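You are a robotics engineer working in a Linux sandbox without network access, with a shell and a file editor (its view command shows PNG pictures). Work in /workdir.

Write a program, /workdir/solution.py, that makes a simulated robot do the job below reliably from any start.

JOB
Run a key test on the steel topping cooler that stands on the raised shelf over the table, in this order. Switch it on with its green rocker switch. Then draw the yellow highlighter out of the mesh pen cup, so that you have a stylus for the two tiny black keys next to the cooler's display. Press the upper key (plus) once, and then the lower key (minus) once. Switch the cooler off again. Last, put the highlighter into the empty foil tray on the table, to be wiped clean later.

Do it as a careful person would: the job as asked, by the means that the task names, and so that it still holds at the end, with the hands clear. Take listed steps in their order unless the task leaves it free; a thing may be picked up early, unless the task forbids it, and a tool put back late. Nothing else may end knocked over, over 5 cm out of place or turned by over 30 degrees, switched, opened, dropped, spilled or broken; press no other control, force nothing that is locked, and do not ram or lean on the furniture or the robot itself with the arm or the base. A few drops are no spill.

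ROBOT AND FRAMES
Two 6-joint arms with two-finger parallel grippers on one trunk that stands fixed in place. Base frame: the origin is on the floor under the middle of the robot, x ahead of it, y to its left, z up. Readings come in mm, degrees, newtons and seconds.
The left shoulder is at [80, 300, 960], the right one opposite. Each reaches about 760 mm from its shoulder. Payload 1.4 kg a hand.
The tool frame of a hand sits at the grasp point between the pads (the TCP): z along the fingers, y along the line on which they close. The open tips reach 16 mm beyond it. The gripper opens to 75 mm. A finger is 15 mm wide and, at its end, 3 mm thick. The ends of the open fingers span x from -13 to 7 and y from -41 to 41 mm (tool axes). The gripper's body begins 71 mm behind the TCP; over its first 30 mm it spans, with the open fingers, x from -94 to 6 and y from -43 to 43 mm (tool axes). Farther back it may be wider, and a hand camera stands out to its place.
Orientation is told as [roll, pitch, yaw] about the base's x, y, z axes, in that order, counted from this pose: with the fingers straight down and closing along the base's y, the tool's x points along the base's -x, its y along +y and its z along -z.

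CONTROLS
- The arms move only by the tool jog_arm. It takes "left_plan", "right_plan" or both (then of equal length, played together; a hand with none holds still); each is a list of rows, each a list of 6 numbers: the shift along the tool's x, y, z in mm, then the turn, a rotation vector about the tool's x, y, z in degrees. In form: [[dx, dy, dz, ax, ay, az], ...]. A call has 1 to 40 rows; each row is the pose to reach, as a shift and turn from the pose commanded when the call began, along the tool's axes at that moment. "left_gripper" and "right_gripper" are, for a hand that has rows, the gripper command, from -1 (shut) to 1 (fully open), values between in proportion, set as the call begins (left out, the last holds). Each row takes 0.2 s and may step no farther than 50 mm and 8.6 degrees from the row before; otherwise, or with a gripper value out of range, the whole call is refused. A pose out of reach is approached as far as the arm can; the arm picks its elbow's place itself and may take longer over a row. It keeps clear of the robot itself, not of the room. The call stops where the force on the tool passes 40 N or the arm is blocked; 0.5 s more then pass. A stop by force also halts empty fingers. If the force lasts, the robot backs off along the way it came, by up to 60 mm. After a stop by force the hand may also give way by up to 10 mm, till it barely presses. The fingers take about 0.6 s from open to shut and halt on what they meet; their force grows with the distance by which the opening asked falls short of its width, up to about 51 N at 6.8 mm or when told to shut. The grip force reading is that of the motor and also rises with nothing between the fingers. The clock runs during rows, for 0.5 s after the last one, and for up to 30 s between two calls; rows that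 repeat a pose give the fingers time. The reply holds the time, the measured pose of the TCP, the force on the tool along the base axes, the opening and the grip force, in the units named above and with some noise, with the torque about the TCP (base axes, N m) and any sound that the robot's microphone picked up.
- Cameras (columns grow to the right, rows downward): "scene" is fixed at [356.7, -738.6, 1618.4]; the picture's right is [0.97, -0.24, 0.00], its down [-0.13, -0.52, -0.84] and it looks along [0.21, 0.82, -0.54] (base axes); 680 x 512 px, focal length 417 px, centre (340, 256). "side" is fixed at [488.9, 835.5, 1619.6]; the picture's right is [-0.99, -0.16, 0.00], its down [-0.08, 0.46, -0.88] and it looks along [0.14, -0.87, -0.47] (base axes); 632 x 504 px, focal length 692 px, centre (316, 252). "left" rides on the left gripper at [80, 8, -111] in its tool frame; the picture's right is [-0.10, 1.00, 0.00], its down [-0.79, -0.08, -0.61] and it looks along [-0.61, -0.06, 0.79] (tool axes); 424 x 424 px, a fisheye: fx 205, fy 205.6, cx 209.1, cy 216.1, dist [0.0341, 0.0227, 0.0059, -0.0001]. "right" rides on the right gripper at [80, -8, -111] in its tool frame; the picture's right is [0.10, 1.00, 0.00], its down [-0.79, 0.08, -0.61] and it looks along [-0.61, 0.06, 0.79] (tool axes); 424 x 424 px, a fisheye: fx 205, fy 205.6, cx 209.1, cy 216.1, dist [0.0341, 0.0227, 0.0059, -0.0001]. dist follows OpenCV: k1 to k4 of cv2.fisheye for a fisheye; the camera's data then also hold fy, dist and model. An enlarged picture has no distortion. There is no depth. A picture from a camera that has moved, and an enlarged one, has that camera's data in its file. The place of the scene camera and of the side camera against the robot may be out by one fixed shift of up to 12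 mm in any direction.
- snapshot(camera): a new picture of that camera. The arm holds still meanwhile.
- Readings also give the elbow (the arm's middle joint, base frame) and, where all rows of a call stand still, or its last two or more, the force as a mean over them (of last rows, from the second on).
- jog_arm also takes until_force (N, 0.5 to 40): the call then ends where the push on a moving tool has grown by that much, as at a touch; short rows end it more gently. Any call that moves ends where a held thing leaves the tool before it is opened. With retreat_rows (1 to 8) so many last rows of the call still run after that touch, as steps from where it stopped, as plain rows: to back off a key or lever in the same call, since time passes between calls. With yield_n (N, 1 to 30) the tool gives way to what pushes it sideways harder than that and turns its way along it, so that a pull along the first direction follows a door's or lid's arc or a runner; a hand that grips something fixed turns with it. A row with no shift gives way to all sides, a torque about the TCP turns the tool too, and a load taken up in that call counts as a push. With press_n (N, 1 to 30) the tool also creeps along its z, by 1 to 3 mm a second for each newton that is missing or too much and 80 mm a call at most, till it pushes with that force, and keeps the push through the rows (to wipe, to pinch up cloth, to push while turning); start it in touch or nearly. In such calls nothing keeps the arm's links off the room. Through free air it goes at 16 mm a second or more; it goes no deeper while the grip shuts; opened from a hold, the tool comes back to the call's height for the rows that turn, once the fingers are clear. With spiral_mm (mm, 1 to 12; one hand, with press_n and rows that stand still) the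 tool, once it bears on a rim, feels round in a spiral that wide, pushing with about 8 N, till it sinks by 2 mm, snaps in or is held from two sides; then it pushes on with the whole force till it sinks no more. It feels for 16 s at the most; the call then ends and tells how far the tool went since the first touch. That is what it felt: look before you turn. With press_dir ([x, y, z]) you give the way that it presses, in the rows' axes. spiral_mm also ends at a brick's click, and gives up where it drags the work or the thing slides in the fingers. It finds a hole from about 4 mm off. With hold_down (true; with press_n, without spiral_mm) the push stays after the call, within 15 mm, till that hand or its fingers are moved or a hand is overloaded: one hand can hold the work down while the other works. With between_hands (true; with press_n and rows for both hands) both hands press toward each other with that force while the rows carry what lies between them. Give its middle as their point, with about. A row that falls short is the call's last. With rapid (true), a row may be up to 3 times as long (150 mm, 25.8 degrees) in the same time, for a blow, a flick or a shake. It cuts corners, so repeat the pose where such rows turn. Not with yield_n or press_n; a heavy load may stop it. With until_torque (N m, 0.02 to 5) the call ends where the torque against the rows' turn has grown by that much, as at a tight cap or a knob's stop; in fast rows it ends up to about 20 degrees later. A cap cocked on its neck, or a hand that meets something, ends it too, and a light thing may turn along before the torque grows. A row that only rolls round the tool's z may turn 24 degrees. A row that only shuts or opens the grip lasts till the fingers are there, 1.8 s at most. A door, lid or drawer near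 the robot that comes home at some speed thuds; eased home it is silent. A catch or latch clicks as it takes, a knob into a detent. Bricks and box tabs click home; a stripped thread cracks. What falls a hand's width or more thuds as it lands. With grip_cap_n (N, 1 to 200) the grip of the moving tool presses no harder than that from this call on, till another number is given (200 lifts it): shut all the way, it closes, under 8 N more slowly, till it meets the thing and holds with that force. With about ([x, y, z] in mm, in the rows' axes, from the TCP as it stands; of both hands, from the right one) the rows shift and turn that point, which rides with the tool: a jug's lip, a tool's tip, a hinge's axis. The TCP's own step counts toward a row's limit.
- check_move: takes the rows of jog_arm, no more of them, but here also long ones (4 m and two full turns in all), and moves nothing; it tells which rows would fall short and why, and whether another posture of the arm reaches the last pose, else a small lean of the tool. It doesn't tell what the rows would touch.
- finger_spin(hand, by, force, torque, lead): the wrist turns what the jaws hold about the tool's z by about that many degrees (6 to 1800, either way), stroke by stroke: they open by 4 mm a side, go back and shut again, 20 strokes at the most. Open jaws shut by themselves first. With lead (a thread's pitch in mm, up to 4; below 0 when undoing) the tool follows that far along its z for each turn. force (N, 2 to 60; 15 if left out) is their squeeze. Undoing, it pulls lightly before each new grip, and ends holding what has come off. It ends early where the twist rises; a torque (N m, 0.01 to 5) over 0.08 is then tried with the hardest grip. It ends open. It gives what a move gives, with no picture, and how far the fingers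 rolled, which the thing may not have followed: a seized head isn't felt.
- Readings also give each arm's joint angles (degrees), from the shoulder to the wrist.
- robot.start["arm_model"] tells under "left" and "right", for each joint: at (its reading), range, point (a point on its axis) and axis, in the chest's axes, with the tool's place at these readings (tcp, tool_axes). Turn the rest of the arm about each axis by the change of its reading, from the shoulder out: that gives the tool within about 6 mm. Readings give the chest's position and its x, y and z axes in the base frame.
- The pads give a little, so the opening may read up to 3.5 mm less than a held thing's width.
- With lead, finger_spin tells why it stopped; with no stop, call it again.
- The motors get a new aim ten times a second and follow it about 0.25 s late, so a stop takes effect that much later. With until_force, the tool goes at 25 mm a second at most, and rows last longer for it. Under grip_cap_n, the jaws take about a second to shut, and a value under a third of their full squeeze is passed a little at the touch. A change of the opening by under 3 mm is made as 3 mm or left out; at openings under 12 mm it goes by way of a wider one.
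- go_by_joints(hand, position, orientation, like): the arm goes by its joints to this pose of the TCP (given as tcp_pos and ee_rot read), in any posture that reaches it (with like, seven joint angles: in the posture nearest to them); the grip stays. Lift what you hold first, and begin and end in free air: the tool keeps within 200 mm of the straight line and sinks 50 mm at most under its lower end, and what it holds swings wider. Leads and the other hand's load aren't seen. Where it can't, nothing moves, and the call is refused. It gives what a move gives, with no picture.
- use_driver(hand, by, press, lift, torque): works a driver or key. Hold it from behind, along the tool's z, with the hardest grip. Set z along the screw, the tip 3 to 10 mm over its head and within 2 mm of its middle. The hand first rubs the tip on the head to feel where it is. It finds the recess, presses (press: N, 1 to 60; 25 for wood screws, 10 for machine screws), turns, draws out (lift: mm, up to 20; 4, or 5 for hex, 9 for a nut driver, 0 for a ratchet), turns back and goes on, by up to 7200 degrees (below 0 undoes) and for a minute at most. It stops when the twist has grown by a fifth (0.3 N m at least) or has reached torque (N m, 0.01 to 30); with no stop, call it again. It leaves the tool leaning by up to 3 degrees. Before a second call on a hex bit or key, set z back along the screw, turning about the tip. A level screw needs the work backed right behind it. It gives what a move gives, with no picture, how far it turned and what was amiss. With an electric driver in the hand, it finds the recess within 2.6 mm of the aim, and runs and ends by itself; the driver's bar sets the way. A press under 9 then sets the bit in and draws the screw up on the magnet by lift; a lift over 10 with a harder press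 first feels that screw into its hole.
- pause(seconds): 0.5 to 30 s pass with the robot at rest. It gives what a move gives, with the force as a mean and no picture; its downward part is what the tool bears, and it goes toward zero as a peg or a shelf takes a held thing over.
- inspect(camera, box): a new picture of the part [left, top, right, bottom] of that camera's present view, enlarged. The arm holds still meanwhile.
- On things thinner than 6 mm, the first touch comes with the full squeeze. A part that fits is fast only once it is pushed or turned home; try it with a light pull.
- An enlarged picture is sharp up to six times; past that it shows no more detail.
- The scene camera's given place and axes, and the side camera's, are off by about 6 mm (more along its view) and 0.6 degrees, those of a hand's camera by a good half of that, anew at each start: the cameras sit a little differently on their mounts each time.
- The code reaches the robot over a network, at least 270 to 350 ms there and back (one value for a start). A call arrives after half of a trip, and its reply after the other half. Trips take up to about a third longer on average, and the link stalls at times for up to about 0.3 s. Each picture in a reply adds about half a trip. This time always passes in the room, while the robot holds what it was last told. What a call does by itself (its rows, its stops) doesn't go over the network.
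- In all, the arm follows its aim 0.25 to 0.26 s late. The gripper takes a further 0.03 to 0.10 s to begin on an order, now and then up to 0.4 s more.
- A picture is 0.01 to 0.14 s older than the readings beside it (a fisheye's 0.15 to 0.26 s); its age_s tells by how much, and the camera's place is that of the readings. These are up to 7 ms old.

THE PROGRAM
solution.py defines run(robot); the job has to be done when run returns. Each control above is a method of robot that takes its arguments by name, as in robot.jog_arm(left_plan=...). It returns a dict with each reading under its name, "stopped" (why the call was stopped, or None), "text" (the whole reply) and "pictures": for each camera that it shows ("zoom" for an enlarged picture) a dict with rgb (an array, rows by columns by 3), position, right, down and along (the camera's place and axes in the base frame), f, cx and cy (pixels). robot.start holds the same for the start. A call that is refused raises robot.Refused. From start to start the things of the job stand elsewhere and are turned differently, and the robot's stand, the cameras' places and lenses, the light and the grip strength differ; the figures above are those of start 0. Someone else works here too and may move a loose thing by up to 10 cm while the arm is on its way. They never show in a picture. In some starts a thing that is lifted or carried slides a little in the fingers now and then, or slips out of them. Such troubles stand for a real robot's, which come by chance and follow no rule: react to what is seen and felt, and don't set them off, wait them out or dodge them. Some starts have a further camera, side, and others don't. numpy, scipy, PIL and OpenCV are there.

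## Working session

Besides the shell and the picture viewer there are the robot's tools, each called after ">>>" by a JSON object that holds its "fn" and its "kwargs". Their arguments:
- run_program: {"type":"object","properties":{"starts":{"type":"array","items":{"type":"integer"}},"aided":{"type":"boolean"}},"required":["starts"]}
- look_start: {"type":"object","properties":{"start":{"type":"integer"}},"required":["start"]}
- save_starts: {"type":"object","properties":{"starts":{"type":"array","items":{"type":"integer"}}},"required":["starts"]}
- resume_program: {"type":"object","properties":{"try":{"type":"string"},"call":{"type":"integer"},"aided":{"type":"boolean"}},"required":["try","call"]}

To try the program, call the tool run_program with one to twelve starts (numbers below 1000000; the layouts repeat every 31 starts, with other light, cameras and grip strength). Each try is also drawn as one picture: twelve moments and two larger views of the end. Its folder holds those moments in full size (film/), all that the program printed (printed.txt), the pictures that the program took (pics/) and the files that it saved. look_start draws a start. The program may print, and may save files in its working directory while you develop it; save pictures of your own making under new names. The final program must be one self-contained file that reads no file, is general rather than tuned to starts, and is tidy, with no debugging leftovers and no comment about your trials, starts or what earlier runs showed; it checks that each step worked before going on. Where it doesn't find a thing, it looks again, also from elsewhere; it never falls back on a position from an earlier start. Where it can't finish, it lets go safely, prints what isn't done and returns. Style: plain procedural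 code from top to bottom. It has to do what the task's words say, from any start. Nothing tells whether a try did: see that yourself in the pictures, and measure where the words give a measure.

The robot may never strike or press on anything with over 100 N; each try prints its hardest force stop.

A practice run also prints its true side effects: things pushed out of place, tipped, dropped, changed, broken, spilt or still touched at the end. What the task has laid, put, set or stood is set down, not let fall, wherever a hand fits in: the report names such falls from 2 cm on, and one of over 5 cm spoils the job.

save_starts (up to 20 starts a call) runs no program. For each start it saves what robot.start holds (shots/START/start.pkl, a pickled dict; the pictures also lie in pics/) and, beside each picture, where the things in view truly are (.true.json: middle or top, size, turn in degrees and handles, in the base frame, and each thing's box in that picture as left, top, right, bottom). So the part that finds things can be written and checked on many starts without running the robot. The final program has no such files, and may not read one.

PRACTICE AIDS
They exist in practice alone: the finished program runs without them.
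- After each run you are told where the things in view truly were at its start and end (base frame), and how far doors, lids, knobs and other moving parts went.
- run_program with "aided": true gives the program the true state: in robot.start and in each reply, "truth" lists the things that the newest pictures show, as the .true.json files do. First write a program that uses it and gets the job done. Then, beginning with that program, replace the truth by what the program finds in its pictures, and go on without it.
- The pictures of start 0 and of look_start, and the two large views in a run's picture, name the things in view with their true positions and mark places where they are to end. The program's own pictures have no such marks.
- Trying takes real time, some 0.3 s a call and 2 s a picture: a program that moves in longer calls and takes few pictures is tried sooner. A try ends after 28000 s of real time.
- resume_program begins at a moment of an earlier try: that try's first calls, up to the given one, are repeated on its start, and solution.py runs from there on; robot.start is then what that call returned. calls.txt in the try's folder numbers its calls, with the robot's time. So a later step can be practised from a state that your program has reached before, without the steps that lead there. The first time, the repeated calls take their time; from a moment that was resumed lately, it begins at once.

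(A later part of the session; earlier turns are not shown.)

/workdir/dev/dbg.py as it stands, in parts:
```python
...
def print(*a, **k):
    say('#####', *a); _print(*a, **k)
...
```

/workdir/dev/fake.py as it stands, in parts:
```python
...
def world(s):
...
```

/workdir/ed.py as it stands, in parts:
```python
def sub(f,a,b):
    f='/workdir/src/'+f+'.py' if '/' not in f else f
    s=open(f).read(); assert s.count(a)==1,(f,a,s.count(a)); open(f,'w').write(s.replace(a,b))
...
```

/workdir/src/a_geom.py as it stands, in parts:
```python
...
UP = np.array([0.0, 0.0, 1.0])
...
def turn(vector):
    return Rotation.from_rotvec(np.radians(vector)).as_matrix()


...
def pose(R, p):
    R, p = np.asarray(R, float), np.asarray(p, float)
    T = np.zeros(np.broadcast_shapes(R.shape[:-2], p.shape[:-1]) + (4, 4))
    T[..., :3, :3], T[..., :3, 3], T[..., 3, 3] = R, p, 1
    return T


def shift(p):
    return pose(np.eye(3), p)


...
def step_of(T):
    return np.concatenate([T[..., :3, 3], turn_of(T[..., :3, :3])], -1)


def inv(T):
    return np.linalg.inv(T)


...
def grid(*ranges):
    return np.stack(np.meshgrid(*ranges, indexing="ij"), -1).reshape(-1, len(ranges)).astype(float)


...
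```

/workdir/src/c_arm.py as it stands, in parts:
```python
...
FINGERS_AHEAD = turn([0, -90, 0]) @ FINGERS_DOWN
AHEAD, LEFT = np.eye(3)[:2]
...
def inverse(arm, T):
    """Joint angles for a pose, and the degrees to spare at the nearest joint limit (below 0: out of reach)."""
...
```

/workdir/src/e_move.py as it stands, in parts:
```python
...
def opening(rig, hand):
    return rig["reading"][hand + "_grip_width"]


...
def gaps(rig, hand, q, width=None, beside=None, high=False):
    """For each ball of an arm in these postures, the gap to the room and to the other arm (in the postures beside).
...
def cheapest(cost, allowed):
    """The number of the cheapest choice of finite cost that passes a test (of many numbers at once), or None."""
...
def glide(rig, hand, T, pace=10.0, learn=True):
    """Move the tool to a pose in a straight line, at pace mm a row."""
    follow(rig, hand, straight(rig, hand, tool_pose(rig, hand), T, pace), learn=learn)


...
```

```bash
cd /workdir && cat src/g_pen.py src/h_press.py
```

```text
# ---------------------------------------------------------------- taking the highlighter
# A grasp is told by which end it is near, its spin round the highlighter and a twist off that spin,
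# its distance from the middle, and the slant between the fingers and the highlighter.

END, SPIN, TWIST, OFFSET, SLANT = grid([0, 180], [0, 90, 180, 270], [0, -14, 14], [20, 40, 47], np.arange(-100, 121, 5)).T
GRASPS = (pose(turn(END[:, None] * AHEAD) @ turn((SPIN + TWIST)[:, None] * UP), [0, 0, 0])
          @ pose(turn(-SLANT[:, None] * LEFT), -OFFSET[:, None] * UP) @ shift(-9 * np.clip(abs(SLANT) / 30 - 1.3, 0, 1)[:, None] * UP))
AWKWARD = np.abs(TWIST) / 4 + np.where((OFFSET == 47) & (abs(SLANT - 25) <= 25), np.abs(SLANT - 22) / 10 + SPIN % 180 / 30, 100 + (SLANT > 0))


def note_pen(rig, pen):
    """Remember where the loose highlighter is and, if it leans on the rim of its cup, where that stands."""
    rig["pen"] = pen
    up = pen[:3, 2] * np.sign(pen[2, 2])
    if up[2] > 0.7:
        rim = pen[:3, 3] + up * (TABLE_Z + 98 - pen[2, 3]) / up[2]
        rig["cup"] = shift(rim - 24 * unit(up * [1, 1, 0]) - 98 * UP)


def find_pen(rig):
    for camera in viewpoints(rig):
        picture = photograph(rig, camera)
        eye = picture["pose"][:3, 3]
        for patch in yellow_patches(picture, 4):
            way = room_rays(picture, patch.mean(0))
            spot = eye + way * (TABLE_Z + 50 - eye[2]) / min(way[2], -0.05)
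            if box_distance(carry(inv(rig["panel"]), spot)[:2] - [0, -200], [400, 700]) > 0:
                continue
            zoom = photograph(rig, camera, spot + 70 * CORNERS)
            for part in yellow_patches(zoom, 7 * zoom["f"] / length(spot - eye))[:2]:
                view = graze(zoom, part)
                pen = search_pen([view]) if view else None
                if pen is not None:
                    return note_pen(rig, pen)
    raise Stuck("the highlighter was not found")


def view_pen(rig, hand, guess, doubt):
    """A view of the highlighter through a hand's camera, if it lies within doubt mm of the guess."""
    picture = photograph(rig, hand, carry(guess, CORNERS * (PEN_HALF + doubt / 2)))
    eye = picture["pose"][:3, 3]
    patches = [patch for patch in yellow_patches(picture, 7 * picture["f"] / length(guess[:3, 3] - eye))
               if passing(guess, eye, room_rays(picture, patch.mean(0, keepdims=True)))[0] < doubt]
    view = patches and graze(picture, np.concatenate([patch for patch in patches if len(patch) > 0.1 * len(patches[0])]))
    if not view:
        raise Stuck("the highlighter isn't where it was")
    return view


def measure_grasp(rig):
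    """See how the highlighter sits between the pads, which keep two of its faces square. Gives how far it has slid."""
    hand, corners = rig["holder"], carry(rig["grasp"], CORNERS * PEN_HALF)
    across = np.round(rig["grasp"][1, :3] / np.abs(rig["grasp"][1, :3]).max() * 0.51)
    R = rig["grasp"][:3, :3]
    guess = tool_pose(rig, hand) @ pose(turn(np.degrees(np.cross(R @ across, LEFT))) @ R, rig["grasp"][:3, 3] * [1, 0, 1])
    sigma = np.r_[np.where(across, 0.4, 5), np.where(across, 8, 0.4)]
    pen, _, share = fit_pen([view_pen(rig, hand, guess, 25)], guess, sigma)
    if share < 0.5:
        raise Stuck("the highlighter doesn't sit square in the fingers")
    rig["grasp"] = inv(tool_pose(rig, hand)) @ pen
    return length(carry(rig["grasp"], CORNERS * PEN_HALF) - corners).max()


def close_on_pen(rig, hand, pen, number, views, sigma, play):
    """Come up to the highlighter by eye, with so much play on either side, and shut the fingers on it."""
    width = 2 * PEN_HALF[int(SPIN[number] % 180 == 0)]
    set_fingers(rig, hand, width + 2 * play)
    glide(rig, hand, pen @ GRASPS[number] @ shift(-60 * UP))
    for back in (34, 0, 0, 0, None):
        seen, _, share = fit_pen(views + [view_pen(rig, hand, pen, 20)], pen, sigma)
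        if share < 0.45 or length(seen[:3, 3] - pen[:3, 3]) > 25:
            raise Stuck("the highlighter has moved")
        pen = seen
        if back is None or length(step_of(inv(tool_pose(rig, hand)) @ pen @ GRASPS[number])[:3]) < 2.5:
            break
        glide(rig, hand, pen @ GRASPS[number] @ shift(-back * UP), 6)
    set_fingers(rig, hand, 0)
    if not -3.5 < opening(rig, hand) - width < 1:
        set_fingers(rig, hand, width + 2 * play)
        raise Stuck("the fingers missed the highlighter")
    return inv(tool_pose(rig, hand)) @ pen


def plan_pick(rig, hand):
    """The number of the best grasp on the loose highlighter, or None; and the way to lift it."""
    along = rig["pen"][:3, 2]
    lift = shift(112 * unit(UP + 0.8 * along * along[2]))
    poses = rig["pen"] @ GRASPS
    cost = AWKWARD + strain(inverse(rig[hand], lift @ poses)[1]) + np.where(poses[:, 2, 2] < -0.3, 0, np.inf)
    return best_pose(rig, hand, poses, cost + np.abs(np.abs(SLANT) - 90 + 70 * abs(along[2])) / 60, 4, width=40), lift


def pick_up(rig, hand):
    """Pick the loose highlighter up: with this hand if it gets it by its end, else with any that reaches it."""
    number = plan_pick(rig, hand)[0]
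    if (number is None or AWKWARD[number] >= 100) and plan_pick(rig, other(hand))[0] is not None:
        hand = other(hand)
    elif number is None:
        hand = nearer_hand(rig, rig["pen"])
    withdraw(rig, other(hand))
    set_fingers(rig, hand, 75)
    views = []
    for bearing in (-36, 36):
        if not aim_camera(rig, hand, rig["pen"][:3, 3], 230, bearing):
            raise Stuck("the highlighter is out of reach")
        views.append(view_pen(rig, hand, rig["pen"], 70))
    pen = search_pen(views)
    if pen is None:
        raise Stuck("the highlighter could not be measured")
    note_pen(rig, pen)
    number, lift = plan_pick(rig, hand)
    if number is None:
        raise Stuck("no grasp reaches the highlighter")
    above = pen @ GRASPS[number] @ shift(-60 * UP)
    travel(rig, hand, shift(max(ABOVE_THINGS + 20 - above[2, 3], 0) * UP) @ above)
    grasp = close_on_pen(rig, hand, pen, number, views, [8] * 6, 9)
    rig.update(holder=hand, grasp=grasp, pen=None)
    glide(rig, hand, lift @ tool_pose(rig, hand))
    measure_grasp(rig)


def hand_over(rig):
    """Pass the highlighter to the other hand, above the table, which takes it by its free end."""
    giver, taker, random = rig["holder"], other(rig["holder"]), rig["random"]
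    back = shift(-60 * UP)
    places = random.uniform([-420, -850, -220], [-150, 0, -100], (60000, 3))
    pens = rig["panel"] @ pose(Rotation.from_quat(random.normal(size=(60000, 4))).as_matrix(), places)
    giving, spare = inverse(rig[giver], pens @ inv(rig["grasp"]))
    leaving, spare_after = inverse(rig[giver], pens @ inv(rig["grasp"]) @ back)
    cost = 2 * strain(np.minimum(spare, spare_after)) + np.maximum(-230 - places[:, 0], 0) / 25 + places[:, 2] / 100
    usable = np.isfinite(cost) & (length(pens[:, :3, 3] - rig[taker]["foot"]) < 820)
    spots, numbers = random.choice(np.flatnonzero(usable), 120000), random.choice(np.flatnonzero(AWKWARD < AWKWARD.min() + 3.2), 120000)
    taking, spare = inverse(rig[taker], pens[spots] @ GRASPS[numbers])
    coming, spare_before = inverse(rig[taker], pens[spots] @ GRASPS[numbers] @ back)

    def roomy(part):
        tests = ((taker, taking[part], giving[spots[part]]), (taker, coming[part], giving[spots[part]]),
                 (giver, giving[spots[part]], taking[part]))
        return np.all([gaps(rig, hand, q, 50, beside, high=True).min(-1) > 12 for hand, q, beside in tests], 0)

    crowding = np.maximum(70 - length(GRASPS[numbers, :3, 3] - inv(rig["grasp"])[:3, 3]), 0) / 4
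    best = cheapest(cost[spots] + AWKWARD[numbers] + crowding + 2 * strain(np.minimum(spare, spare_before)), roomy)
    if best is None:
        raise Stuck("the hands can't meet to pass the highlighter")
    withdraw(rig, taker)
    set_fingers(rig, taker, 50)
    travel(rig, giver, giving[spots[best]])
    travel(rig, taker, coming[best])
    if measure_grasp(rig) > 15:
        raise Stuck("the highlighter has slid in the fingers")
    grasp = close_on_pen(rig, taker, tool_pose(rig, giver) @ rig["grasp"], numbers[best], [], [5, 5, 5, 2, 2, 1], 13)
    set_fingers(rig, giver, 50)
    rig.update(holder=taker, grasp=grasp)
    glide(rig, giver, tool_pose(rig, giver) @ back)
    withdraw(rig, giver)
    measure_grasp(rig)


# ---------------------------------------------------------------- pressing

MOST_FORCE = 27.0


def stylus(rig, hand):
    """The frame, in the tool's, of the end that presses (z along it, x across its wide side), and half its width."""
    if rig["holder"] != hand:
        return shift([1, 0, 16]), 5.0
    ends = [rig["grasp"] @ pose(turn(flip * AHEAD), [0, 0, 0]) @ shift(PEN_HALF * UP) for flip in (0, 180)]
    return max(ends, key=lambda end: length(end[:3, 3])), PEN_HALF[0] - PEN_ROUNDING


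def stiffness(arm, q, point):
    """The force (N) with which a point of the tool pushes for each mm that its aim lies beyond it."""
    J = np.degrees(jacobian(arm, q, point))
    return inv(J / (1000 * STIFFNESS) @ np.swapaxes(J, -1, -2) + 1e-3 * np.eye(3))


def plan_press(rig, hand, spot):
    """The tool's pose with the stylus on a spot of the panel, its wide side level; None if there is none.

    The push should run square to the panel and along the stylus, and the elbow should be well bent.
    """
    end, half = stylus(rig, hand)
    inward, held = rig["panel"][:3, 0], rig["holder"] == hand
    yaw, pitch, roll, side = grid(np.arange(-30, 31, 3), np.arange(-15 if held else -30, 16, 3), [-14, -7, 0, 7, 14], [-90, 90]).T
    R = turn(yaw[:, None] * UP) @ turn(pitch[:, None] * LEFT) @ FINGERS_AHEAD @ turn((roll + side)[:, None] * UP)
    poses = rig["panel"] @ pose(R, spot - half * np.abs(R[:, :1, 0]) * AHEAD) @ inv(end)
    q, spare = inverse(rig[hand], shift((15 if held else 3) * inward) @ poses)
    push = unit(stiffness(rig[hand], q, end[:3, 3]) @ inward)
    lever = np.sum(np.cross(poses[:, :3, :3] @ end[:3, 3], push) * poses[:, :3, 1], 1)
    cost = (np.hypot(yaw, pitch + held * pitch) + np.abs(roll) + angle(push, inward) + 2 * np.abs(lever)) / 10
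    best = best_pose(rig, hand, poses, cost + strain(spare) + (2 if held else 12) * strain(q[:, 2] - rig[hand]["limits"][2, 0]), 2)
    return None if best is None else poses[best]


def advance(arm, q, point, way, aside):
    """The joints' turns that push a point of the tool a few newtons farther along a way, and steer it aside."""
    J, force = jacobian(arm, q, point), stiffness(arm, q, point) @ way
    turns = np.degrees(np.degrees(J.T @ force) / (1000 * STIFFNESS))
    turns *= min(np.clip(3.5 / (force @ way), 1.2, 4), 3 / abs(turns[2]))
    turns[:2] += np.linalg.solve(np.c_[J[:, :2], way], aside)[:2]
    return turns


def press(rig, hand, spot):
    """Lead the stylus to a spot of the panel by eye, press ever harder till it clicks, and draw back."""
    arm, panel = rig[hand], rig["panel"][:3, :3]
    inward, T = panel[:, 0], plan_press(rig, hand, spot)
    if T is None:
        raise Stuck("the panel is out of reach")
    planned, tolerance = T @ stylus(rig, hand)[0], np.array([9, 5.5] if rig["holder"] else [6, 4])
    travel(rig, hand, shift(-45 * inward) @ T)
    rig["heard"], target, force = "", None, 0
    try:
        for _ in range(30):
            if rig["holder"] and target is None and measure_grasp(rig) > 15:
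                raise Stuck("the highlighter has slid in the fingers")
            end, seen = stylus(rig, hand)[0], sight_panel(rig, hand, learn=False)
            if seen is None:
                raise Stuck("the panel is hidden")
            miss = (planned - seen @ end)[:3, 3] @ panel
            on_spot, clicked = np.all(np.abs(miss[1:]) < tolerance + max(miss[0] - 6, 0) / 2), "click" in rig["heard"]
            if force > MOST_FORCE or (clicked and not on_spot):
                break
            if miss[0] > 22 or not on_spot:
                glide(rig, hand, shift(panel @ miss - 13 * inward) @ tool_pose(rig, hand), 5)
                target, force = None, 0
                continue
            if target is None:
                target, lead = joints(rig, hand), spring(rig, hand)
            turns = advance(arm, target, end[:3, 3], inward, panel @ (miss * [0, 0.4, 0.4]))
            target, lead = target + turns, friction_lead(arm, turns, lead)
            if target[2] < arm["limits"][2, 0] + 1:
                break
            command(rig, hand, [target - turns + lead, target + lead], 2)
            lag = jacobian(arm, joints(rig, hand), end[:3, 3]) @ (target - joints(rig, hand))
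            force = inward @ stiffness(arm, joints(rig, hand), end[:3, 3]) @ lag
            if clicked:
                break
    except Stopped:
        print("The press ended at the force limit.")
    finally:
        glide(rig, hand, shift(-45 * inward) @ tool_pose(rig, hand), 5)


def display_lit(rig, hand):
    window = carry(rig["panel"], grid([0], np.arange(-4, 46), np.arange(-60, -37)))
    picture = photograph(rig, hand, window)
    uv = pixels(picture, carry(inv(picture["pose"]), window))
    red, green, _ = (sample(channel, uv) for channel in np.moveaxis(colours(picture), 2, 0))
    return np.mean((red > 1.4 * green) & (red > green + 55)) > 0.03


def take_stylus(rig, spot=PLUS_KEY):
    """Get the highlighter into the hand nearer the panel, held so that it can press a spot."""
    hand = nearer_hand(rig, rig["panel"])
    if not rig["holder"]:
        find_pen(rig)
        pick_up(rig, hand)
    for _ in range(3):
        if rig["holder"] == hand and stylus(rig, hand)[0][2, 3] > 55 and plan_press(rig, hand, spot) is not None:
            return withdraw(rig, other(hand))
        hand_over(rig)
    raise Stuck("the highlighter can't be held for pressing")


def switch(rig, on):
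    """Flip the rocker: with the shut fingers if the hand is empty and reaches it, else with the highlighter at its edge."""
    hand, spot = nearer_hand(rig, rig["panel"]), ROCKER_ON if on else ROCKER_OFF
    if not rig["holder"]:
        set_fingers(rig, hand, 0)
    if rig["holder"] or rig["setbacks"] >= 3 or plan_press(rig, hand, spot) is None:
        spot = spot * [1, 1, 1.2]
        take_stylus(rig, spot)
    press(rig, hand, spot)
    if display_lit(rig, hand) != on:
        raise Stuck("the rocker didn't flip")


def press_key(rig, key):
    """Press a key till it has clicked once, aiming a little away from its neighbour."""
    spot = key + 1.5 * unit(2 * key - PLUS_KEY - MINUS_KEY)
    if "click" not in rig["heard"]:
        take_stylus(rig, spot)
        press(rig, rig["holder"], spot)
    if "click" not in rig["heard"]:
        raise Stuck("the key didn't click")
```

```bash
cd /workdir && cat src/i_tray.py src/z_run.py; cat t18.py t18.sh; cat dev/fake.py; cat dev/dbg.py; cat mk.sh; cat ed.py
```

```text
# ---------------------------------------------------------------- laying the highlighter down

def on_table(rig, x, y):
    """A frame on the table top at this place of the panel's frame."""
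    return rig["panel"] @ shift([x, y, TABLE_Z - rig["panel"][2, 3]])


def sight_tray(rig, camera, guess, doubt, least=0.58):
    """Measure the tray, up to doubt mm from a guess. False if it isn't there."""
    picture = photograph(rig, camera, carry(guess, CORNERS * (TRAY_RIM + [doubt, doubt, 0])))
    tray, plain = search_tray(picture, guess, [doubt, doubt])
    if plain > least:
        rig["tray"] = tray
    return plain > least


def find_tray(rig):
    for camera in viewpoints(rig):
        guess, _ = search_tray(photograph(rig, camera), on_table(rig, -110, -380), [190, 380])
        if sight_tray(rig, camera, guess, 40):
            return
    raise Stuck("the tray was not found")


def look_at_tray(rig, hand):
    if not (aim_camera(rig, hand, rig["tray"][:3, 3], 320) and any(sight_tray(rig, hand, rig["tray"], doubt) for doubt in (40, 130))):
        raise Stuck("the tray isn't where it was")


def plan_laying(rig, floor, spread):
    """The cost and the tool's poses of the gentlest way to lay the highlighter within spread (x, y) of a level frame.

    Its free end is set on the floor; then it swivels between the pads while the hand lowers the other end.
    """
    hand, grasp = rig["holder"], rig["grasp"]
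    along = grasp[:3, 2] * np.sign(grasp[:3, 2] @ grasp[:3, 3])
    end = pose(axes(along, LEFT), grasp[:3, 3] + (PEN_HALF[2] - 8) * along)
    yaw, x, y = grid(np.arange(0, 360, 10), np.linspace(-0.8, 0.8, 5), [-0.6, 0, 0.6]).T
    heading = turn(yaw[:, None] * UP)
    free = spread - np.abs(heading[:, :2, :2]) @ PEN_HALF[::-2]
    margin = (free * (1 - np.abs(np.c_[x, y]))).min(1)
    rests = floor @ pose(heading, np.c_[np.c_[x, y] * free, 0 * x]) @ shift([PEN_HALF[2] - 8, 0, 10])
    rest, tilt, rock, swivel = grid(np.flatnonzero(margin > 0), np.arange(0, 41, 5), [0, -18, 18, -36, 36], np.arange(0, 91, 15)).T
    rest = rest.astype(int)

    def tool(to_go, chosen=slice(None)):
        R = turn((tilt + 0.7 * to_go * swivel)[chosen, None] * LEFT) @ FINGERS_AHEAD @ turn(rock[chosen, None] * UP)
        return rests[rest[chosen]] @ pose(R, 0 * UP) @ inv(end) @ pose(turn((1 - to_go) * swivel[chosen, None] * LEFT), 0 * UP)

    q, spare = zip(*(inverse(rig[hand], poses) for poses in (tool(0), tool(0.5), shift(60 * UP) @ tool(1))))
    cost = (np.interp(tilt, [0, 15, 20, 40], [0, 1.5, 4, 10]) + np.abs(rock) / 15 + swivel / 40
            + np.maximum(20 - margin[rest], 0) / 6 + strain(np.min(spare, 0)))
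    best = cheapest(cost, lambda part: np.all([gaps(rig, hand, one[part], opening(rig, hand) + 14).min(-1) > 5 for one in q], 0))
    return (np.inf, None) if best is None else (cost[best], np.array([tool(to_go, best) for to_go in np.linspace(1, 0, 9)]))


def hover(rig, hand, T):
    """Travel to a place above a pose, clear of all loose things, drawn in as far as the arm's reach asks."""
    inward = np.arange(0, 200, 5.0)
    poses = shift(140 * UP + inward[:, None] * unit((rig[hand]["foot"] - T[:3, 3]) * [1, 1, 0])) @ T
    best = best_pose(rig, hand, poses, inward / 10, 5)
    if best is None:
        raise Stuck("there is no room above the place")
    travel(rig, hand, poses[best])


def set_down(rig, poses):
    """Lower the highlighter through these poses of the tool in a light grip, let go and lift the hand off."""
    hand, start, width = rig["holder"], tool_pose(rig, rig["holder"]), opening(rig, rig["holder"])
    glide(rig, hand, shift(60 * UP) @ poses[0])
    glide(rig, hand, poses[0], 6, learn=False)
    set_fingers(rig, hand, 0, grip_cap_n=8)
    follow(rig, hand, inverse(rig[hand], shift(-3 * UP) @ poses)[0], 5, learn=False)
    set_fingers(rig, hand, width + 14)
    rig.update(holder=None, pen=None)
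    glide(rig, hand, shift(45 * UP) @ poses[-1] @ shift(-15 * UP), 7)
    glide(rig, hand, start)


def lies_in_tray(rig):
    """Look whether the highlighter lies within the tray's rim, and below it."""
    hand = nearer_hand(rig, rig["tray"])
    look_at_tray(rig, hand)
    picture = photograph(rig, hand, carry(rig["tray"], CORNERS * TRAY_RIM))
    for patch in yellow_patches(picture, 4)[:2]:
        view = graze(picture, patch)
        pen = search_pen([view]) if view else None
        if pen is not None and np.all(np.abs(carry(inv(rig["tray"]) @ pen, grid([0], [0], [-55, 55]))) < TRAY_RIM - 2):
            return True
    return False


def put_in_tray(rig):
    if rig["setbacks"]:
        find_tray(rig)
    hand = nearer_hand(rig, rig["tray"])
    if not rig["holder"]:
        if lies_in_tray(rig):
            return
        withdraw(rig, hand)
        find_pen(rig)
        pick_up(rig, hand)
    look_at_tray(rig, hand)
    for passes_left in (2, 1, 0):
        cost, poses = plan_laying(rig, rig["tray"], TRAY_FLOOR)
        if cost < (np.inf if rig["holder"] == hand else 7):
            break
        if not passes_left:
            raise Stuck("the tray is out of reach")
        hand_over(rig)
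    withdraw(rig, other(rig["holder"]))
    hover(rig, rig["holder"], poses[0])
    poses = inv(rig["tray"]) @ poses
    if measure_grasp(rig) > 9:
        raise Stuck("the highlighter has slid in the fingers")
    if not sight_tray(rig, rig["holder"], rig["tray"], 35, 0.48):
        raise Stuck("the tray isn't where it was")
    set_down(rig, rig["tray"] @ poses)
    if not lies_in_tray(rig):
        raise Stuck("the highlighter doesn't lie in the tray")

# ---------------------------------------------------------------- the job

def get_ready(rig):
    """Find the cooler, the highlighter and the tray, and calibrate both arms on the cooler's panel."""
    raise_hands(rig)
    find_panel(rig)
    first = nearer_hand(rig, rig["panel"])
    for hand in (first, other(first)):
        withdraw(rig, other(hand))
        if not learn_arm(rig, hand) and hand == first:
            raise Stuck("the panel could not be measured")
    clear_hands(rig)
    find_pen(rig)
    find_tray(rig)


def clear_hands(rig):
    for hand in HANDS:
        withdraw(rig, hand)


def back_off(rig):
    """After a setback, draw each hand back from what it is near, and take the empty ones out of the way."""
    for hand in sorted(HANDS, key=lambda hand: hand == rig["holder"]):
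        if gaps(rig, hand, joints(rig, hand)).min() < 30:
            glide(rig, hand, tool_pose(rig, hand) @ shift(-60 * UP))
        if hand != rig["holder"]:
            withdraw(rig, hand)


def let_go(rig):
    """Set a held highlighter down on a free part of the table."""
    if rig["holder"]:
        poses = plan_laying(rig, on_table(rig, -190, -300) @ pose(turn(90 * UP), 0 * UP), np.array([450, 100]))[1]
        if poses is None:
            raise Stuck("there is no place to set the highlighter down")
        hover(rig, rig["holder"], poses[0])
        set_down(rig, poses)
    clear_hands(rig)


def attempt(rig, action, *arguments):
    """Do a step, starting it anew after a setback. False if it fails again and again."""
    rig["heard"] = ""
    for rig["setbacks"] in range(8):
        try:
            if rig["setbacks"]:
                back_off(rig)
            action(rig, *arguments)
            return True
        except (Stuck, rig["robot"].Refused) as trouble:
            print("Setback:", trouble)
    return False


def run(robot):
    rig = new_rig(robot)
    steps = [("find the things", get_ready), ("switch the cooler on", switch, True),
             ("draw the highlighter", take_stylus), ("press plus", press_key, PLUS_KEY),
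             ("press minus", press_key, MINUS_KEY), ("switch the cooler off", switch, False),
             ("put the highlighter into the tray", put_in_tray), ("take the hands away", clear_hands)]
    while steps and attempt(rig, *steps[0][1:]):
        steps.pop(0)
    if steps:
        attempt(rig, let_go)
        print("Not done:", ", ".join(entry[0] for entry in steps))
from dev.fake import *
import time
for s in map(int,sys.argv[1:]):
    t0=time.time()
    rig=world(s); hand=nearer_hand(rig,rig['panel']); arm=rig[hand]; P=rig['panel'][:3,:3]
    def show(T):
        if T is None: return None
        e=stylus(rig,hand)[0]; q=inverse(arm,T)[0]; a=(T@e)[:3,2]@P
        return 'q%s yaw %.0f pitch %.0f F%s'%(q.round().astype(int),np.degrees(np.arctan2(a[1],a[0])),np.degrees(np.arcsin(a[2])),stiffness(arm,q,e[:3,3])@P[:,0]@P)
    n,_=plan_pick(rig,hand)
    put(rig,hand,lookout(rig,hand).astype(float),0)
    print(s,hand,'finger',show(plan_press(rig,hand,ROCKER_ON)))
    if n is None: print('   NO PICK'); continue
    rig.update(holder=hand,grasp=inv(GRASPS[n]),pen=None); put(rig,hand,lookout(rig,hand).astype(float),13)
    print('   slant',SLANT[n],OFFSET[n],SPIN[n],TWIST[n],show(plan_press(rig,hand,ROCKER_ON)))
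    h=nearer_hand(rig,rig['tray']); TRACE.clear()
    plan_laying(rig,rig['tray'],TRAY_FLOOR)
    if h!=hand:
        rig.update(holder=h,grasp=inv(GRASPS[AWKWARD.argmin()])); put(rig,h,lookout(rig,h).astype(float),13); plan_laying(rig,rig['tray'],TRAY_FLOOR)
    print('   tray %.0f'%length(rig['tray'][:2,3]-rig[h]['foot'][:2]),TRACE[0].split()[2],TRACE[-1],'%.0fs'%(time.time()-t0))
python3 t18.py $(seq 0 15) > /tmp/a.txt & python3 t18.py $(seq 16 30) > /tmp/b.txt; wait; cat /tmp/a.txt /tmp/b.txt | awk '/finger/{printf "%s %s ", $1, $2; if ($4=="None") printf "NOFINGER "} /slant/{printf "%s %s", $2, ($6=="None"?"NOPRESS":"")} /tray|NO PICK/{print}' | tr -s ' '
# kinematic stand-in for planning tests
import sys; sys.path.insert(0,'dev'); sys.path.insert(0,'.')
from data import shot
from solution import *
import solution
np.set_printoptions(suppress=True,linewidth=200,precision=1)
class R:
    class Refused(Exception): pass
def put(rig,hand,q,w=None):
    T=forward(rig[hand],q); r=rig['reading']=dict(rig['reading'])
    r[hand+'_joint angles']=list(np.insert(q,2,0)); r[hand+'_tcp_pos']=list(T[:3,3]); r[hand+'_ee_rot']=list(Rotation.from_matrix(T[:3,:3]@FINGERS_DOWN.T).as_euler('xyz',degrees=True))
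    if w is not None: r[hand+'_grip_width']=w
def world(s):
    st,t=shot(s); r=R(); r.start=st; rig=new_rig(r)
    w=t['topping cooler power switch']; yaw=np.degrees(np.arctan2(-w['axis'][0],w['axis'][1]))
    rig['panel']=pose(turn(yaw*UP),w['centre'])
    f=t['foil tray']; rig['tray']=pose(turn(f['yaw']*UP),f['centre'][:2]+[850])
    note_pen(rig,pose(turn(yaw*UP)@turn(-17*LEFT),t['highlighter']['centre']))
    for h in HANDS: put(rig,h,lookout(rig,h).astype(float))
    return rig

# ---- dev only
import pickle, time, sys
np.set_printoptions(suppress=True, linewidth=200, precision=1)
LOG = []; TRUTH = {}; TRACE = []
def say(*a):
    TRACE.append(' '.join(str(x) for x in a))
def _who(n=2):
    f = sys._getframe(n); out = []
    while f and f.f_code.co_name != 'run':
        if not f.f_code.co_name.startswith(('_', '<')): out.append(f.f_code.co_name)
        f = f.f_back
    return '<'.join(dict.fromkeys(out[:4]))
_photograph = photograph
def photograph(rig, camera, *a, **k):
    p = _photograph(rig, camera, *a, **k)
    
    if not _who().startswith('sight_panel<press'): say('  pic', len(LOG), camera, _who())
    else: say('  pic', len(LOG))
    LOG.append((sys._getframe(1).f_code.co_name, dict(pictures={camera: p}, rig={k: (dict(v) if k in HANDS else v) for k, v in rig.items() if k not in ('robot', 'reading')}, reading={k: v for k, v in rig['reading'].items() if k != 'pictures'})))
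    return p
_jog = jog
def jog(rig, hand, rows, width=None, **options):
    r = _jog(rig, hand, rows, width, **options)
    extra = [l for l in r['text'].split('\n') if not l.startswith(('left_', 'right_', 'chest', 'clock', 'left joints', 'right joints', 'stops so far'))]
    if extra or r['stopped']: say('!!! [%.0fs]' % r['clock'], hand, extra, r['stopped'], _who())
    if width is not None: say('  fingers', hand, width, '->', opening(rig, hand))
    return r
_follow = follow
def follow(rig, hand, postures, *a, **k):
    _follow(rig, hand, postures, *a, **k)
    say('  [%.0fs]' % rig['reading']['clock'], hand, _who(), 'q', np.asarray(postures[-1]).round(), 'miss', tool_pose(rig, hand)[:3, 3] - forward(rig[hand], postures[-1])[:3, 3], 'spring', (100 * spring(rig, hand)).round().astype(int))
_fit_pen = fit_pen
def fit_pen(views, guess, sigma):
    r = _fit_pen(views, guess, sigma)
    say('    fit_pen', len(views), step_of(inv(guess) @ r[0]), '%.1f %.2f' % r[1:], r[0][:3, 3], 'tilt %.0f' % angle(r[0][:3, 2], UP))
    return r
_measure_grasp = measure_grasp
def measure_grasp(rig):
    r = _measure_grasp(rig); g = rig['grasp']
    say('    grasp', g[:3, 3], 'slant %.1f' % np.degrees(np.arctan2(g[0, 2], g[2, 2])), 'ends', carry(g, [0, 0, 59]), carry(g, [0, 0, -59]), 'w', opening(rig, rig['holder']), 'slid %.1f' % r); return r
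def savelog():
    pickle.dump(LOG, open('log.pkl', 'wb')); open('trace.txt', 'w').write('\n'.join(TRACE) + '\n')
_search_tray = search_tray
def search_tray(p, frame, spread):
    r = _search_tray(p, frame, spread); say('    tray', step_of(r[0])[[0, 1, 5]], 'moved', step_of(inv(frame) @ r[0])[[0, 1, 5]], '%.2f' % r[1]); return r
_command = command
def command(rig, hand, aims, *a):
    _command(rig, hand, aims, *a); f = sys._getframe(1)
    if f.f_code.co_name == 'press':
        L = f.f_locals; say('    stroke miss', L['miss'], 'force before %.1f' % L['force'], 'reading', np.array(rig['reading'][hand + '_ft_force']) @ L['panel'], 'q3 %.0f' % L['target'][2])
_plan_laying = plan_laying
def plan_laying(rig, floor, spread):
    c, T = _plan_laying(rig, floor, spread)
    say('    laying', rig['holder'], '%.1f' % c, *(() if T is None else ('tcp', (inv(floor) @ T[0])[:3, 3], (inv(floor) @ T[-1])[:3, 3], 'pitch %.0f %.0f' % tuple(angle(T[[0, -1], :3, 2], UP) - 90), 'rock %.0f' % (angle(T[-1, :3, 1], UP) - 90), inverse(rig[rig['holder']], T[-1])[0].round())))
    return c, T
_attempt = attempt
def attempt(rig, action, *a):
    say('=====', action.__name__, *a); r = _attempt(rig, action, *a)
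    if action is get_ready: say('panel', step_of(rig['panel']), len(rig['sights']), [(np.r_[rig[h]['offsets'], rig[h]['mount_error'], rig[h]['foot_error']], len(rig[h]['fingertips'])) for h in HANDS])
    return r
_print = print
def print(*a, **k):
    say('#####', *a); _print(*a, **k)
_run = run
def run(robot):
    try: _run(robot)
    finally: savelog()
#!/bin/bash
# ./mk.sh  -> dev build (with logging);  ./mk.sh final -> clean build
if [ "$1" = final ]; then cat src/*.py > solution.py; else cat src/*.py dev/dbg.py "$@" > solution.py; fi
def sub(f,a,b):
    f='/workdir/src/'+f+'.py' if '/' not in f else f
    s=open(f).read(); assert s.count(a)==1,(f,a,s.count(a)); open(f,'w').write(s.replace(a,b))
def func(f,name,new):
    """replace a top-level function"""
    import re
    f='/workdir/src/'+f+'.py'; s=open(f).read()
    a=s.index('def '+name+'('); m=re.search(r'\n\n\n(?=\S)',s[a:]); b=a+m.start()+1 if m else len(s)
    new=new.strip('\n')+'\n'
    s=s[:a]+new+s[b:] if new.strip() else (s[:a]+s[b+2:] if m else s[:a-2])
    open(f,'w').write(s)
```

```bash
cd /workdir && python3 - <<'E'
from ed import *
sub('i_tray','''    best = cheapest(cost, lambda part: np.all([gaps(rig, hand, one[part], opening(rig, hand) + 14).min(-1) > 5 for one in q], 0))''',
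'''    empty, width = dict(rig, holder=None), opening(rig, hand) + 14
    best = cheapest(cost, lambda part: np.all([gaps(empty, hand, one[part], width).min(-1) > 5 for one in q], 0))''')
E
./mk.sh && time bash t18.sh
```

```text
0 left 40.0 tray 645 14.8 laying right 3.0 tcp [-8.7 0. 87.7] [-47. -0. 10.] pitch 32 55 rock 0 [16. 59. 49. 38. 86. -5.] 1s
1 right 25.0 tray 334 5.8 laying right 5.8 tcp [-5.4 2. 96.9] [ 42.8 -15.6 27. ] pitch 37 60 rock 0 [-75. 11. 116. 48. 60. -80.] 0s
2 left 50.0 tray 522 inf laying right 3.4 tcp [-8.5 1.5 87.7] [-46.3 8.2 10. ] pitch 32 55 rock 0 [-20. 48. 66. 54. 57. -69.] 1s
3 left 30.0 tray 582 3.4 laying right 2.5 tcp [ 8.7 0. 87.7] [47. 0. 10.] pitch 32 55 rock 0 [29. 42. 79. 25. 99. 13.] 1s
4 left 25.0 tray 639 3.4 laying left 3.4 tcp [16.2 2.9 81.1] [43. 7.6 35.4] pitch 21 35 rock 0 [ -9. 48. 71. 13. 58. -26.] 0s
5 left 40.0 tray 537 inf laying right 2.8 tcp [-8.5 1.5 87.7] [-46.3 8.2 10. ] pitch 32 55 rock 0 [ -2. 41. 79. 36. 63. -46.] 1s
6 left 30.0 tray 609 3.4 laying right 2.7 tcp [-8.5 -1.5 87.7] [-46.3 -8.2 10. ] pitch 32 55 rock 0 [ 25. 50. 63. 34. 104. 21.] 1s
7 left 25.0 tray 619 3.4 laying left 3.4 tcp [ 9.2 -1.6 87.2] [44.8 -7.9 27. ] pitch 27 45 rock 0 [ 22. 52. 60. 33. 121. 36.] 0s
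8 left 50.0 tray 559 inf laying right 2.6 tcp [ 8.5 -1.5 87.7] [46.3 -8.2 10. ] pitch 32 55 rock 0 [ -2. 41. 80. 30. 70. -31.] 0s
9 left NOFINGER 40.0 tray 500 18.4 laying right 2.6 tcp [-8.5 1.5 87.7] [-46.3 8.2 10. ] pitch 32 55 rock 0 [ 3. 29. 100. 23. 69. -32.] 1s
10 left 40.0 tray 536 8.7 laying right 2.5 tcp [-8.5 -1.5 87.7] [-46.3 -8.2 10. ] pitch 32 55 rock 0 [ 9. 32. 96. 18. 98. 11.] 1s
11 left NOFINGER 45.0 tray 495 12.1 laying right 2.6 tcp [ 8.5 1.5 87.7] [46.3 8.2 10. ] pitch 32 55 rock 0 [ 3. 28. 101. 22. 110. 32.] 1s
12 left 40.0 tray 544 inf laying right 2.7 tcp [-8.5 1.5 87.7] [-46.3 8.2 10. ] pitch 32 55 rock 0 [ -1. 39. 83. 30. 68. -36.] 0s
13 left NOFINGER 40.0 tray 453 9.9 laying right 3.6 tcp [-8.5 -1.5 87.7] [-46.3 -8.2 10. ] pitch 32 55 rock 0 [ 11. 35. 88. 50. 124. 76.] 2s
14 left 25.0 tray 651 3.6 laying left 3.6 tcp [16.2 2.9 81.1] [43. 7.6 35.4] pitch 21 35 rock 0 [ -7. 53. 61. 20. 54. -30.] 0s
15 left 45.0 tray 541 inf laying right 2.5 tcp [-8.7 0. 87.7] [-47. 0. 10.] pitch 32 55 rock 0 [ 7. 33. 93. 20. 101. 16.] 1s
16 left 25.0 tray 480 10.2 laying right 2.9 tcp [ 8.5 -1.5 87.7] [46.3 -8.2 10. ] pitch 32 55 rock 0 [ 0. 32. 93. 36. 60. -55.] 1s
17 left 35.0 tray 599 inf laying right 2.6 tcp [-8.7 0. 87.7] [-47. 0. 10.] pitch 32 55 rock 0 [ 5. 46. 72. 28. 99. 13.] 1s
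18 left 40.0 tray 543 4.1 laying right 2.6 tcp [ 8.5 1.5 87.7] [46.3 8.2 10. ] pitch 32 55 rock 0 [ 22. 38. 85. 29. 111. 33.] 1s
19 left 45.0 tray 518 inf laying right 2.5 tcp [ 8.5 1.5 87.7] [46.3 8.2 10. ] pitch 32 55 rock 0 [ 0. 29. 100. 18. 102. 18.] 1s
20 left 50.0 tray 524 inf laying right 5.2 tcp [-15.5 -5.6 81.1] [-41. -14.9 35.4] pitch 26 40 rock 0 [ 12. 47. 67. 54. 139. 73.] 1s
21 right 25.0 tray 457 2.9 laying right 2.9 tcp [-6.5 -0. 97.3] [47. 0. 10.] pitch 38 65 rock 0 [-65. 23. 106. 26. 86. -8.] 0s
22 left 25.0 tray 608 6.0 laying left 6.0 tcp [ 8.8 4.9 87.2] [42.8 -7.4 27. ] pitch 27 45 rock 0 [ -6. 54. 55. 41. 54. -46.] 1s
23 left 45.0 tray 592 inf laying right 9.3 tcp [-1.6 -8.4 74.3] [-17.3 -17.5 43.5] pitch 21 30 rock 0 [ 15. 54. 57. 38. 145. 55.] 1s
24 left 25.0 tray 515 3.0 laying left 3.0 tcp [ 1.6 -0.3 92.7] [45.9 -8.1 18.5] pitch 32 55 rock 0 [ 10. 29. 97. 22. 106. 24.] 0s
25 right 25.0 tray 331 6.1 laying right 6.1 tcp [13.6 -2. 96.9] [-34.6 15.6 27. ] pitch 37 60 rock 0 [-92. 11. 116. 48. 60. -82.] 0s
26 left 35.0 tray 574 7.9 laying right 2.5 tcp [ 8.7 -0. 87.7] [47. 0. 10.] pitch 32 55 rock 0 [17. 40. 83. 23. 97. 10.] 1s
27 left 25.0 tray 605 3.8 laying left 3.8 tcp [-9.3 0. 87.2] [-45.5 0. 27. ] pitch 27 45 rock 0 [ -4. 57. 49. 47. 52. -50.] 0s
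28 left 40.0 tray 703 inf laying right inf 1s
29 left 40.0 tray 486 inf laying right 2.6 tcp [-8.5 1.5 87.7] [-46.3 8.2 10. ] pitch 32 55 rock 0 [ -3. 24. 108. 17. 75. -22.] 1s
30 left 25.0 tray 562 4.4 laying left 4.4 tcp [-16.5 0. 81.1] [-43.7 0. 35.4] pitch 21 35 rock 0 [-14. 54. 56. 53. 37. -68.] 0s
real	0m12.601s
user	0m21.498s
sys	0m0.781s
```

```bash
cd /workdir && cat > t19.py <<'E'
from dev.fake import *
s=int(sys.argv[1])
rig=world(s); h='right'
print(step_of(rig['tray']), rig[h]['foot'], step_of(rig['panel']), step_of(inv(rig['panel'])@rig['tray']))
d=rig['tray'][:3,3]-rig[h]['foot']; print('bearing',np.degrees(np.arctan2(d[1],d[0])))
# max reach vs pitch, yaw offset at tcp heights
for z in (10,25,45,60):
  for pitch in (10,20,30,40,55,70):
    row=[]
    for off in (0,15,30,45,60):
        r=np.arange(400,800,2.)
        R=turn(off*UP)@turn(pitch*LEFT)@FINGERS_AHEAD
        P=pose(R,np.c_[rig[h]['foot'][0]+r,0*r+rig[h]['foot'][1],0*r+850+z])
        q,sp=inverse(rig[h],P); row.append(int(r[sp>5].max()) if (sp>5).any() else 0)
    print(z,pitch,row)
E
python3 t19.py 28
```

```text
[ 745. -139.  850.    0.    0.  -84.] [  60.2 -300.   919.1] [ 779.   369.  1250.     0.     0.     5.1] [ -79.4 -502.9 -400.     0.     0.   -89.1]
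bearing 13.230259877941858
10 10 [764, 756, 738, 706, 660]
10 20 [746, 738, 720, 688, 638]
10 30 [718, 712, 694, 662, 616]
10 40 [684, 678, 662, 634, 596]
10 55 [622, 618, 608, 590, 566]
10 70 [556, 554, 550, 544, 534]
25 10 [764, 758, 738, 706, 660]
25 20 [744, 738, 718, 686, 636]
25 30 [716, 710, 692, 660, 612]
25 40 [680, 674, 658, 632, 592]
25 55 [618, 614, 604, 586, 562]
25 70 [552, 550, 546, 538, 530]
45 10 [764, 756, 736, 704, 658]
45 20 [742, 736, 716, 684, 632]
45 30 [712, 706, 688, 656, 608]
45 40 [676, 670, 654, 626, 586]
45 55 [612, 608, 598, 580, 554]
45 70 [544, 544, 538, 532, 522]
60 10 [762, 756, 736, 704, 658]
60 20 [740, 734, 714, 682, 628]
60 30 [710, 704, 684, 652, 604]
60 40 [672, 666, 650, 622, 582]
60 55 [606, 604, 592, 574, 550]
60 70 [538, 538, 534, 526, 516]
```

View /workdir/shots/28/pics/000_scene.png

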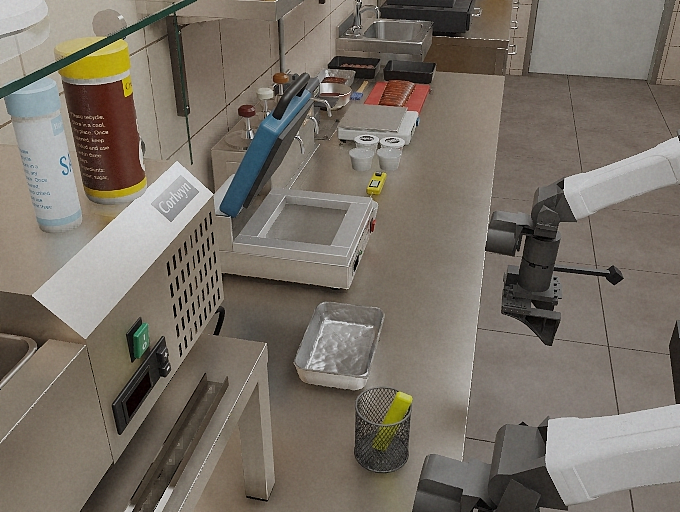

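```bash
cd /workdir && python3 - <<'E'
from ed import *
sub('i_tray','''    rest, tilt, rock, swivel = grid(np.flatnonzero(margin > 0), np.arange(0, 41, 5), [0, -18, 18, -36, 36], np.arange(0, 91, 15)).T
    rest = rest.astype(int)
''','''    choices = grid(np.flatnonzero(margin > 0), np.arange(0, 41, 5), np.arange(-90, 91, 18), np.arange(0, 91, 15)).astype(int)
    rest, tilt, rock, swivel = choices[(np.abs(choices[:, 2]) < 40) | (choices[:, 3] == 0)].T
''')
sub('i_tray','''np.arange(0, 360, 10), np.linspace(-0.8, 0.8, 5), [-0.6, 0, 0.6]''','''np.arange(0, 360, 9), np.linspace(-0.8, 0.8, 5), [-0.6, 0, 0.6]''')
sub('i_tray','''    glide(rig, hand, shift(45 * UP) @ poses[-1] @ shift(-15 * UP), 7)''','''    glide(rig, hand, poses[-1] @ shift(-60 * UP), 7)''')
E
./mk.sh && time bash t18.sh | awk '$9>4.5 || $10>4.5'
```

```text
0 left 40.0 tray 645 15.1 laying right 3.0 tcp [-8.7 0. 87.7] [-47. -0. 10.] pitch 32 55 rock 0 [16. 59. 49. 38. 86. -5.] 2s
1 right 25.0 tray 334 5.6 laying right 5.6 tcp [-13.6 4.4 100.9] [ 44.3 -14.4 18.5] pitch 43 70 rock 0 [-69. 13. 115. 48. 70. -78.] 0s
2 left 50.0 tray 522 inf laying right 3.6 tcp [-8.6 1.4 87.7] [-46.4 7.4 10. ] pitch 32 55 rock 0 [-20. 48. 65. 56. 57. -70.] 1s
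3 left 30.0 tray 582 3.4 laying right 2.5 tcp [ 8.7 0. 87.7] [47. 0. 10.] pitch 32 55 rock 0 [29. 42. 79. 25. 99. 13.] 1s
4 left 25.0 tray 639 3.5 laying left 3.5 tcp [16.3 2.6 81.1] [43.1 6.8 35.4] pitch 21 35 rock 0 [ -9. 49. 70. 14. 57. -27.] 0s
5 left 40.0 tray 537 18.5 laying right 2.8 tcp [-8.6 1.4 87.7] [-46.4 7.4 10. ] pitch 32 55 rock 0 [ -2. 41. 78. 37. 63. -47.] 1s
6 left 30.0 tray 609 3.4 laying right 2.7 tcp [-8.6 -1.4 87.7] [-46.4 -7.4 10. ] pitch 32 55 rock 0 [ 25. 51. 63. 34. 105. 23.] 1s
7 left 25.0 tray 619 3.5 laying left 3.5 tcp [ 9.2 -1.5 87.2] [45. -7.1 27. ] pitch 27 45 rock 0 [ 22. 53. 58. 35. 121. 38.] 0s
8 left 50.0 tray 559 inf laying right 2.6 tcp [ 8.6 -1.4 87.7] [46.4 -7.4 10. ] pitch 32 55 rock 0 [ -2. 41. 79. 31. 69. -32.] 1s
9 left NOFINGER 40.0 tray 500 17.2 laying right 2.6 tcp [-8.6 1.4 87.7] [-46.4 7.4 10. ] pitch 32 55 rock 0 [ 3. 29. 99. 23. 69. -34.] 1s
10 left 40.0 tray 536 8.7 laying right 2.5 tcp [-8.6 -1.4 87.7] [-46.4 -7.4 10. ] pitch 32 55 rock 0 [ 9. 32. 95. 19. 98. 12.] 2s
11 left NOFINGER 45.0 tray 495 12.1 laying right 2.6 tcp [ 8.6 1.4 87.7] [46.4 7.4 10. ] pitch 32 55 rock 0 [ 4. 28. 101. 22. 111. 33.] 1s
12 left 40.0 tray 544 inf laying right 2.7 tcp [-8.6 1.4 87.7] [-46.4 7.4 10. ] pitch 32 55 rock 0 [ -1. 39. 82. 31. 67. -37.] 1s
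13 left NOFINGER 40.0 tray 453 9.6 laying right 3.7 tcp [-8.6 -1.4 87.7] [-46.4 -7.4 10. ] pitch 32 55 rock 0 [ 11. 35. 87. 51. 124. 78.] 2s
14 left 25.0 tray 651 3.6 laying left 3.6 tcp [16.3 2.6 81.1] [43.1 6.8 35.4] pitch 21 35 rock 0 [ -7. 54. 60. 21. 54. -31.] 0s
15 left 45.0 tray 541 17.7 laying right 2.5 tcp [-8.7 0. 87.7] [-47. 0. 10.] pitch 32 55 rock 0 [ 7. 33. 93. 20. 101. 16.] 2s
16 left 25.0 tray 480 9.1 laying right 2.9 tcp [ 8.6 -1.4 87.7] [46.4 -7.4 10. ] pitch 32 55 rock 0 [ 0. 32. 93. 37. 60. -57.] 2s
17 left 35.0 tray 599 inf laying right 2.6 tcp [-8.7 0. 87.7] [-47. 0. 10.] pitch 32 55 rock 0 [ 5. 46. 72. 28. 99. 13.] 1s
18 left 40.0 tray 543 4.1 laying right 2.6 tcp [ 8.6 1.4 87.7] [46.4 7.4 10. ] pitch 32 55 rock 0 [ 22. 38. 84. 29. 112. 34.] 1s
19 left 45.0 tray 518 inf laying right 2.5 tcp [ 8.6 1.4 87.7] [46.4 7.4 10. ] pitch 32 55 rock 0 [ 1. 29. 99. 18. 103. 19.] 1s
20 left 50.0 tray 524 inf laying right 5.3 tcp [-15.7 -5.1 81.1] [-41.5 -13.5 35.4] pitch 26 40 rock 0 [ 12. 49. 63. 58. 139. 76.] 1s
21 right 25.0 tray 457 2.9 laying right 2.9 tcp [-6.5 -0. 97.3] [47. 0. 10.] pitch 38 65 rock 0 [-65. 23. 106. 26. 86. -8.] 0s
22 left 25.0 tray 608 4.5 laying left 4.5 tcp [15.7 -5.1 81.1] [ 41.5 -13.5 35.4] pitch 21 35 rock 0 [ -8. 49. 69. 24. 47. -41.] 1s
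23 left 45.0 tray 592 inf laying right 8.5 tcp [-11.7 -10.4 74.3] [-27.8 -18.7 43.5] pitch 21 30 rock 0 [ 17. 59. 48. 49. 147. 61.] 1s
24 left 25.0 tray 515 3.0 laying left 3.0 tcp [ 1.6 -0.3 92.7] [46.1 -7.3 18.5] pitch 32 55 rock 0 [ 10. 29. 97. 22. 107. 25.] 0s
25 right 25.0 tray 331 6.0 laying right 6.0 tcp [ 13.6 -4.4 100.9] [-44.3 14.4 18.5] pitch 43 70 rock 0 [-88. 13. 114. 49. 70. -81.] 0s
26 left 35.0 tray 574 8.0 laying right 2.5 tcp [ 8.7 -0. 87.7] [47. 0. 10.] pitch 32 55 rock 0 [17. 40. 83. 23. 97. 10.] 2s
27 left 25.0 tray 605 3.8 laying left 3.8 tcp [-9.3 0. 87.2] [-45.5 0. 27. ] pitch 27 45 rock 0 [ -4. 57. 49. 47. 52. -50.] 0s
28 left 40.0 tray 703 inf laying right inf 1s
29 left 40.0 tray 486 inf laying right 2.5 tcp [-8.6 1.4 87.7] [-46.4 7.4 10. ] pitch 32 55 rock 0 [ -3. 24. 107. 17. 74. -24.] 1s
30 left 25.0 tray 562 4.4 laying left 4.4 tcp [-16.5 0. 81.1] [-43.7 0. 35.4] pitch 21 35 rock 0 [-14. 54. 56. 53. 37. -68.] 0s
real	0m18.079s
user	0m29.327s
sys	0m1.251s
```

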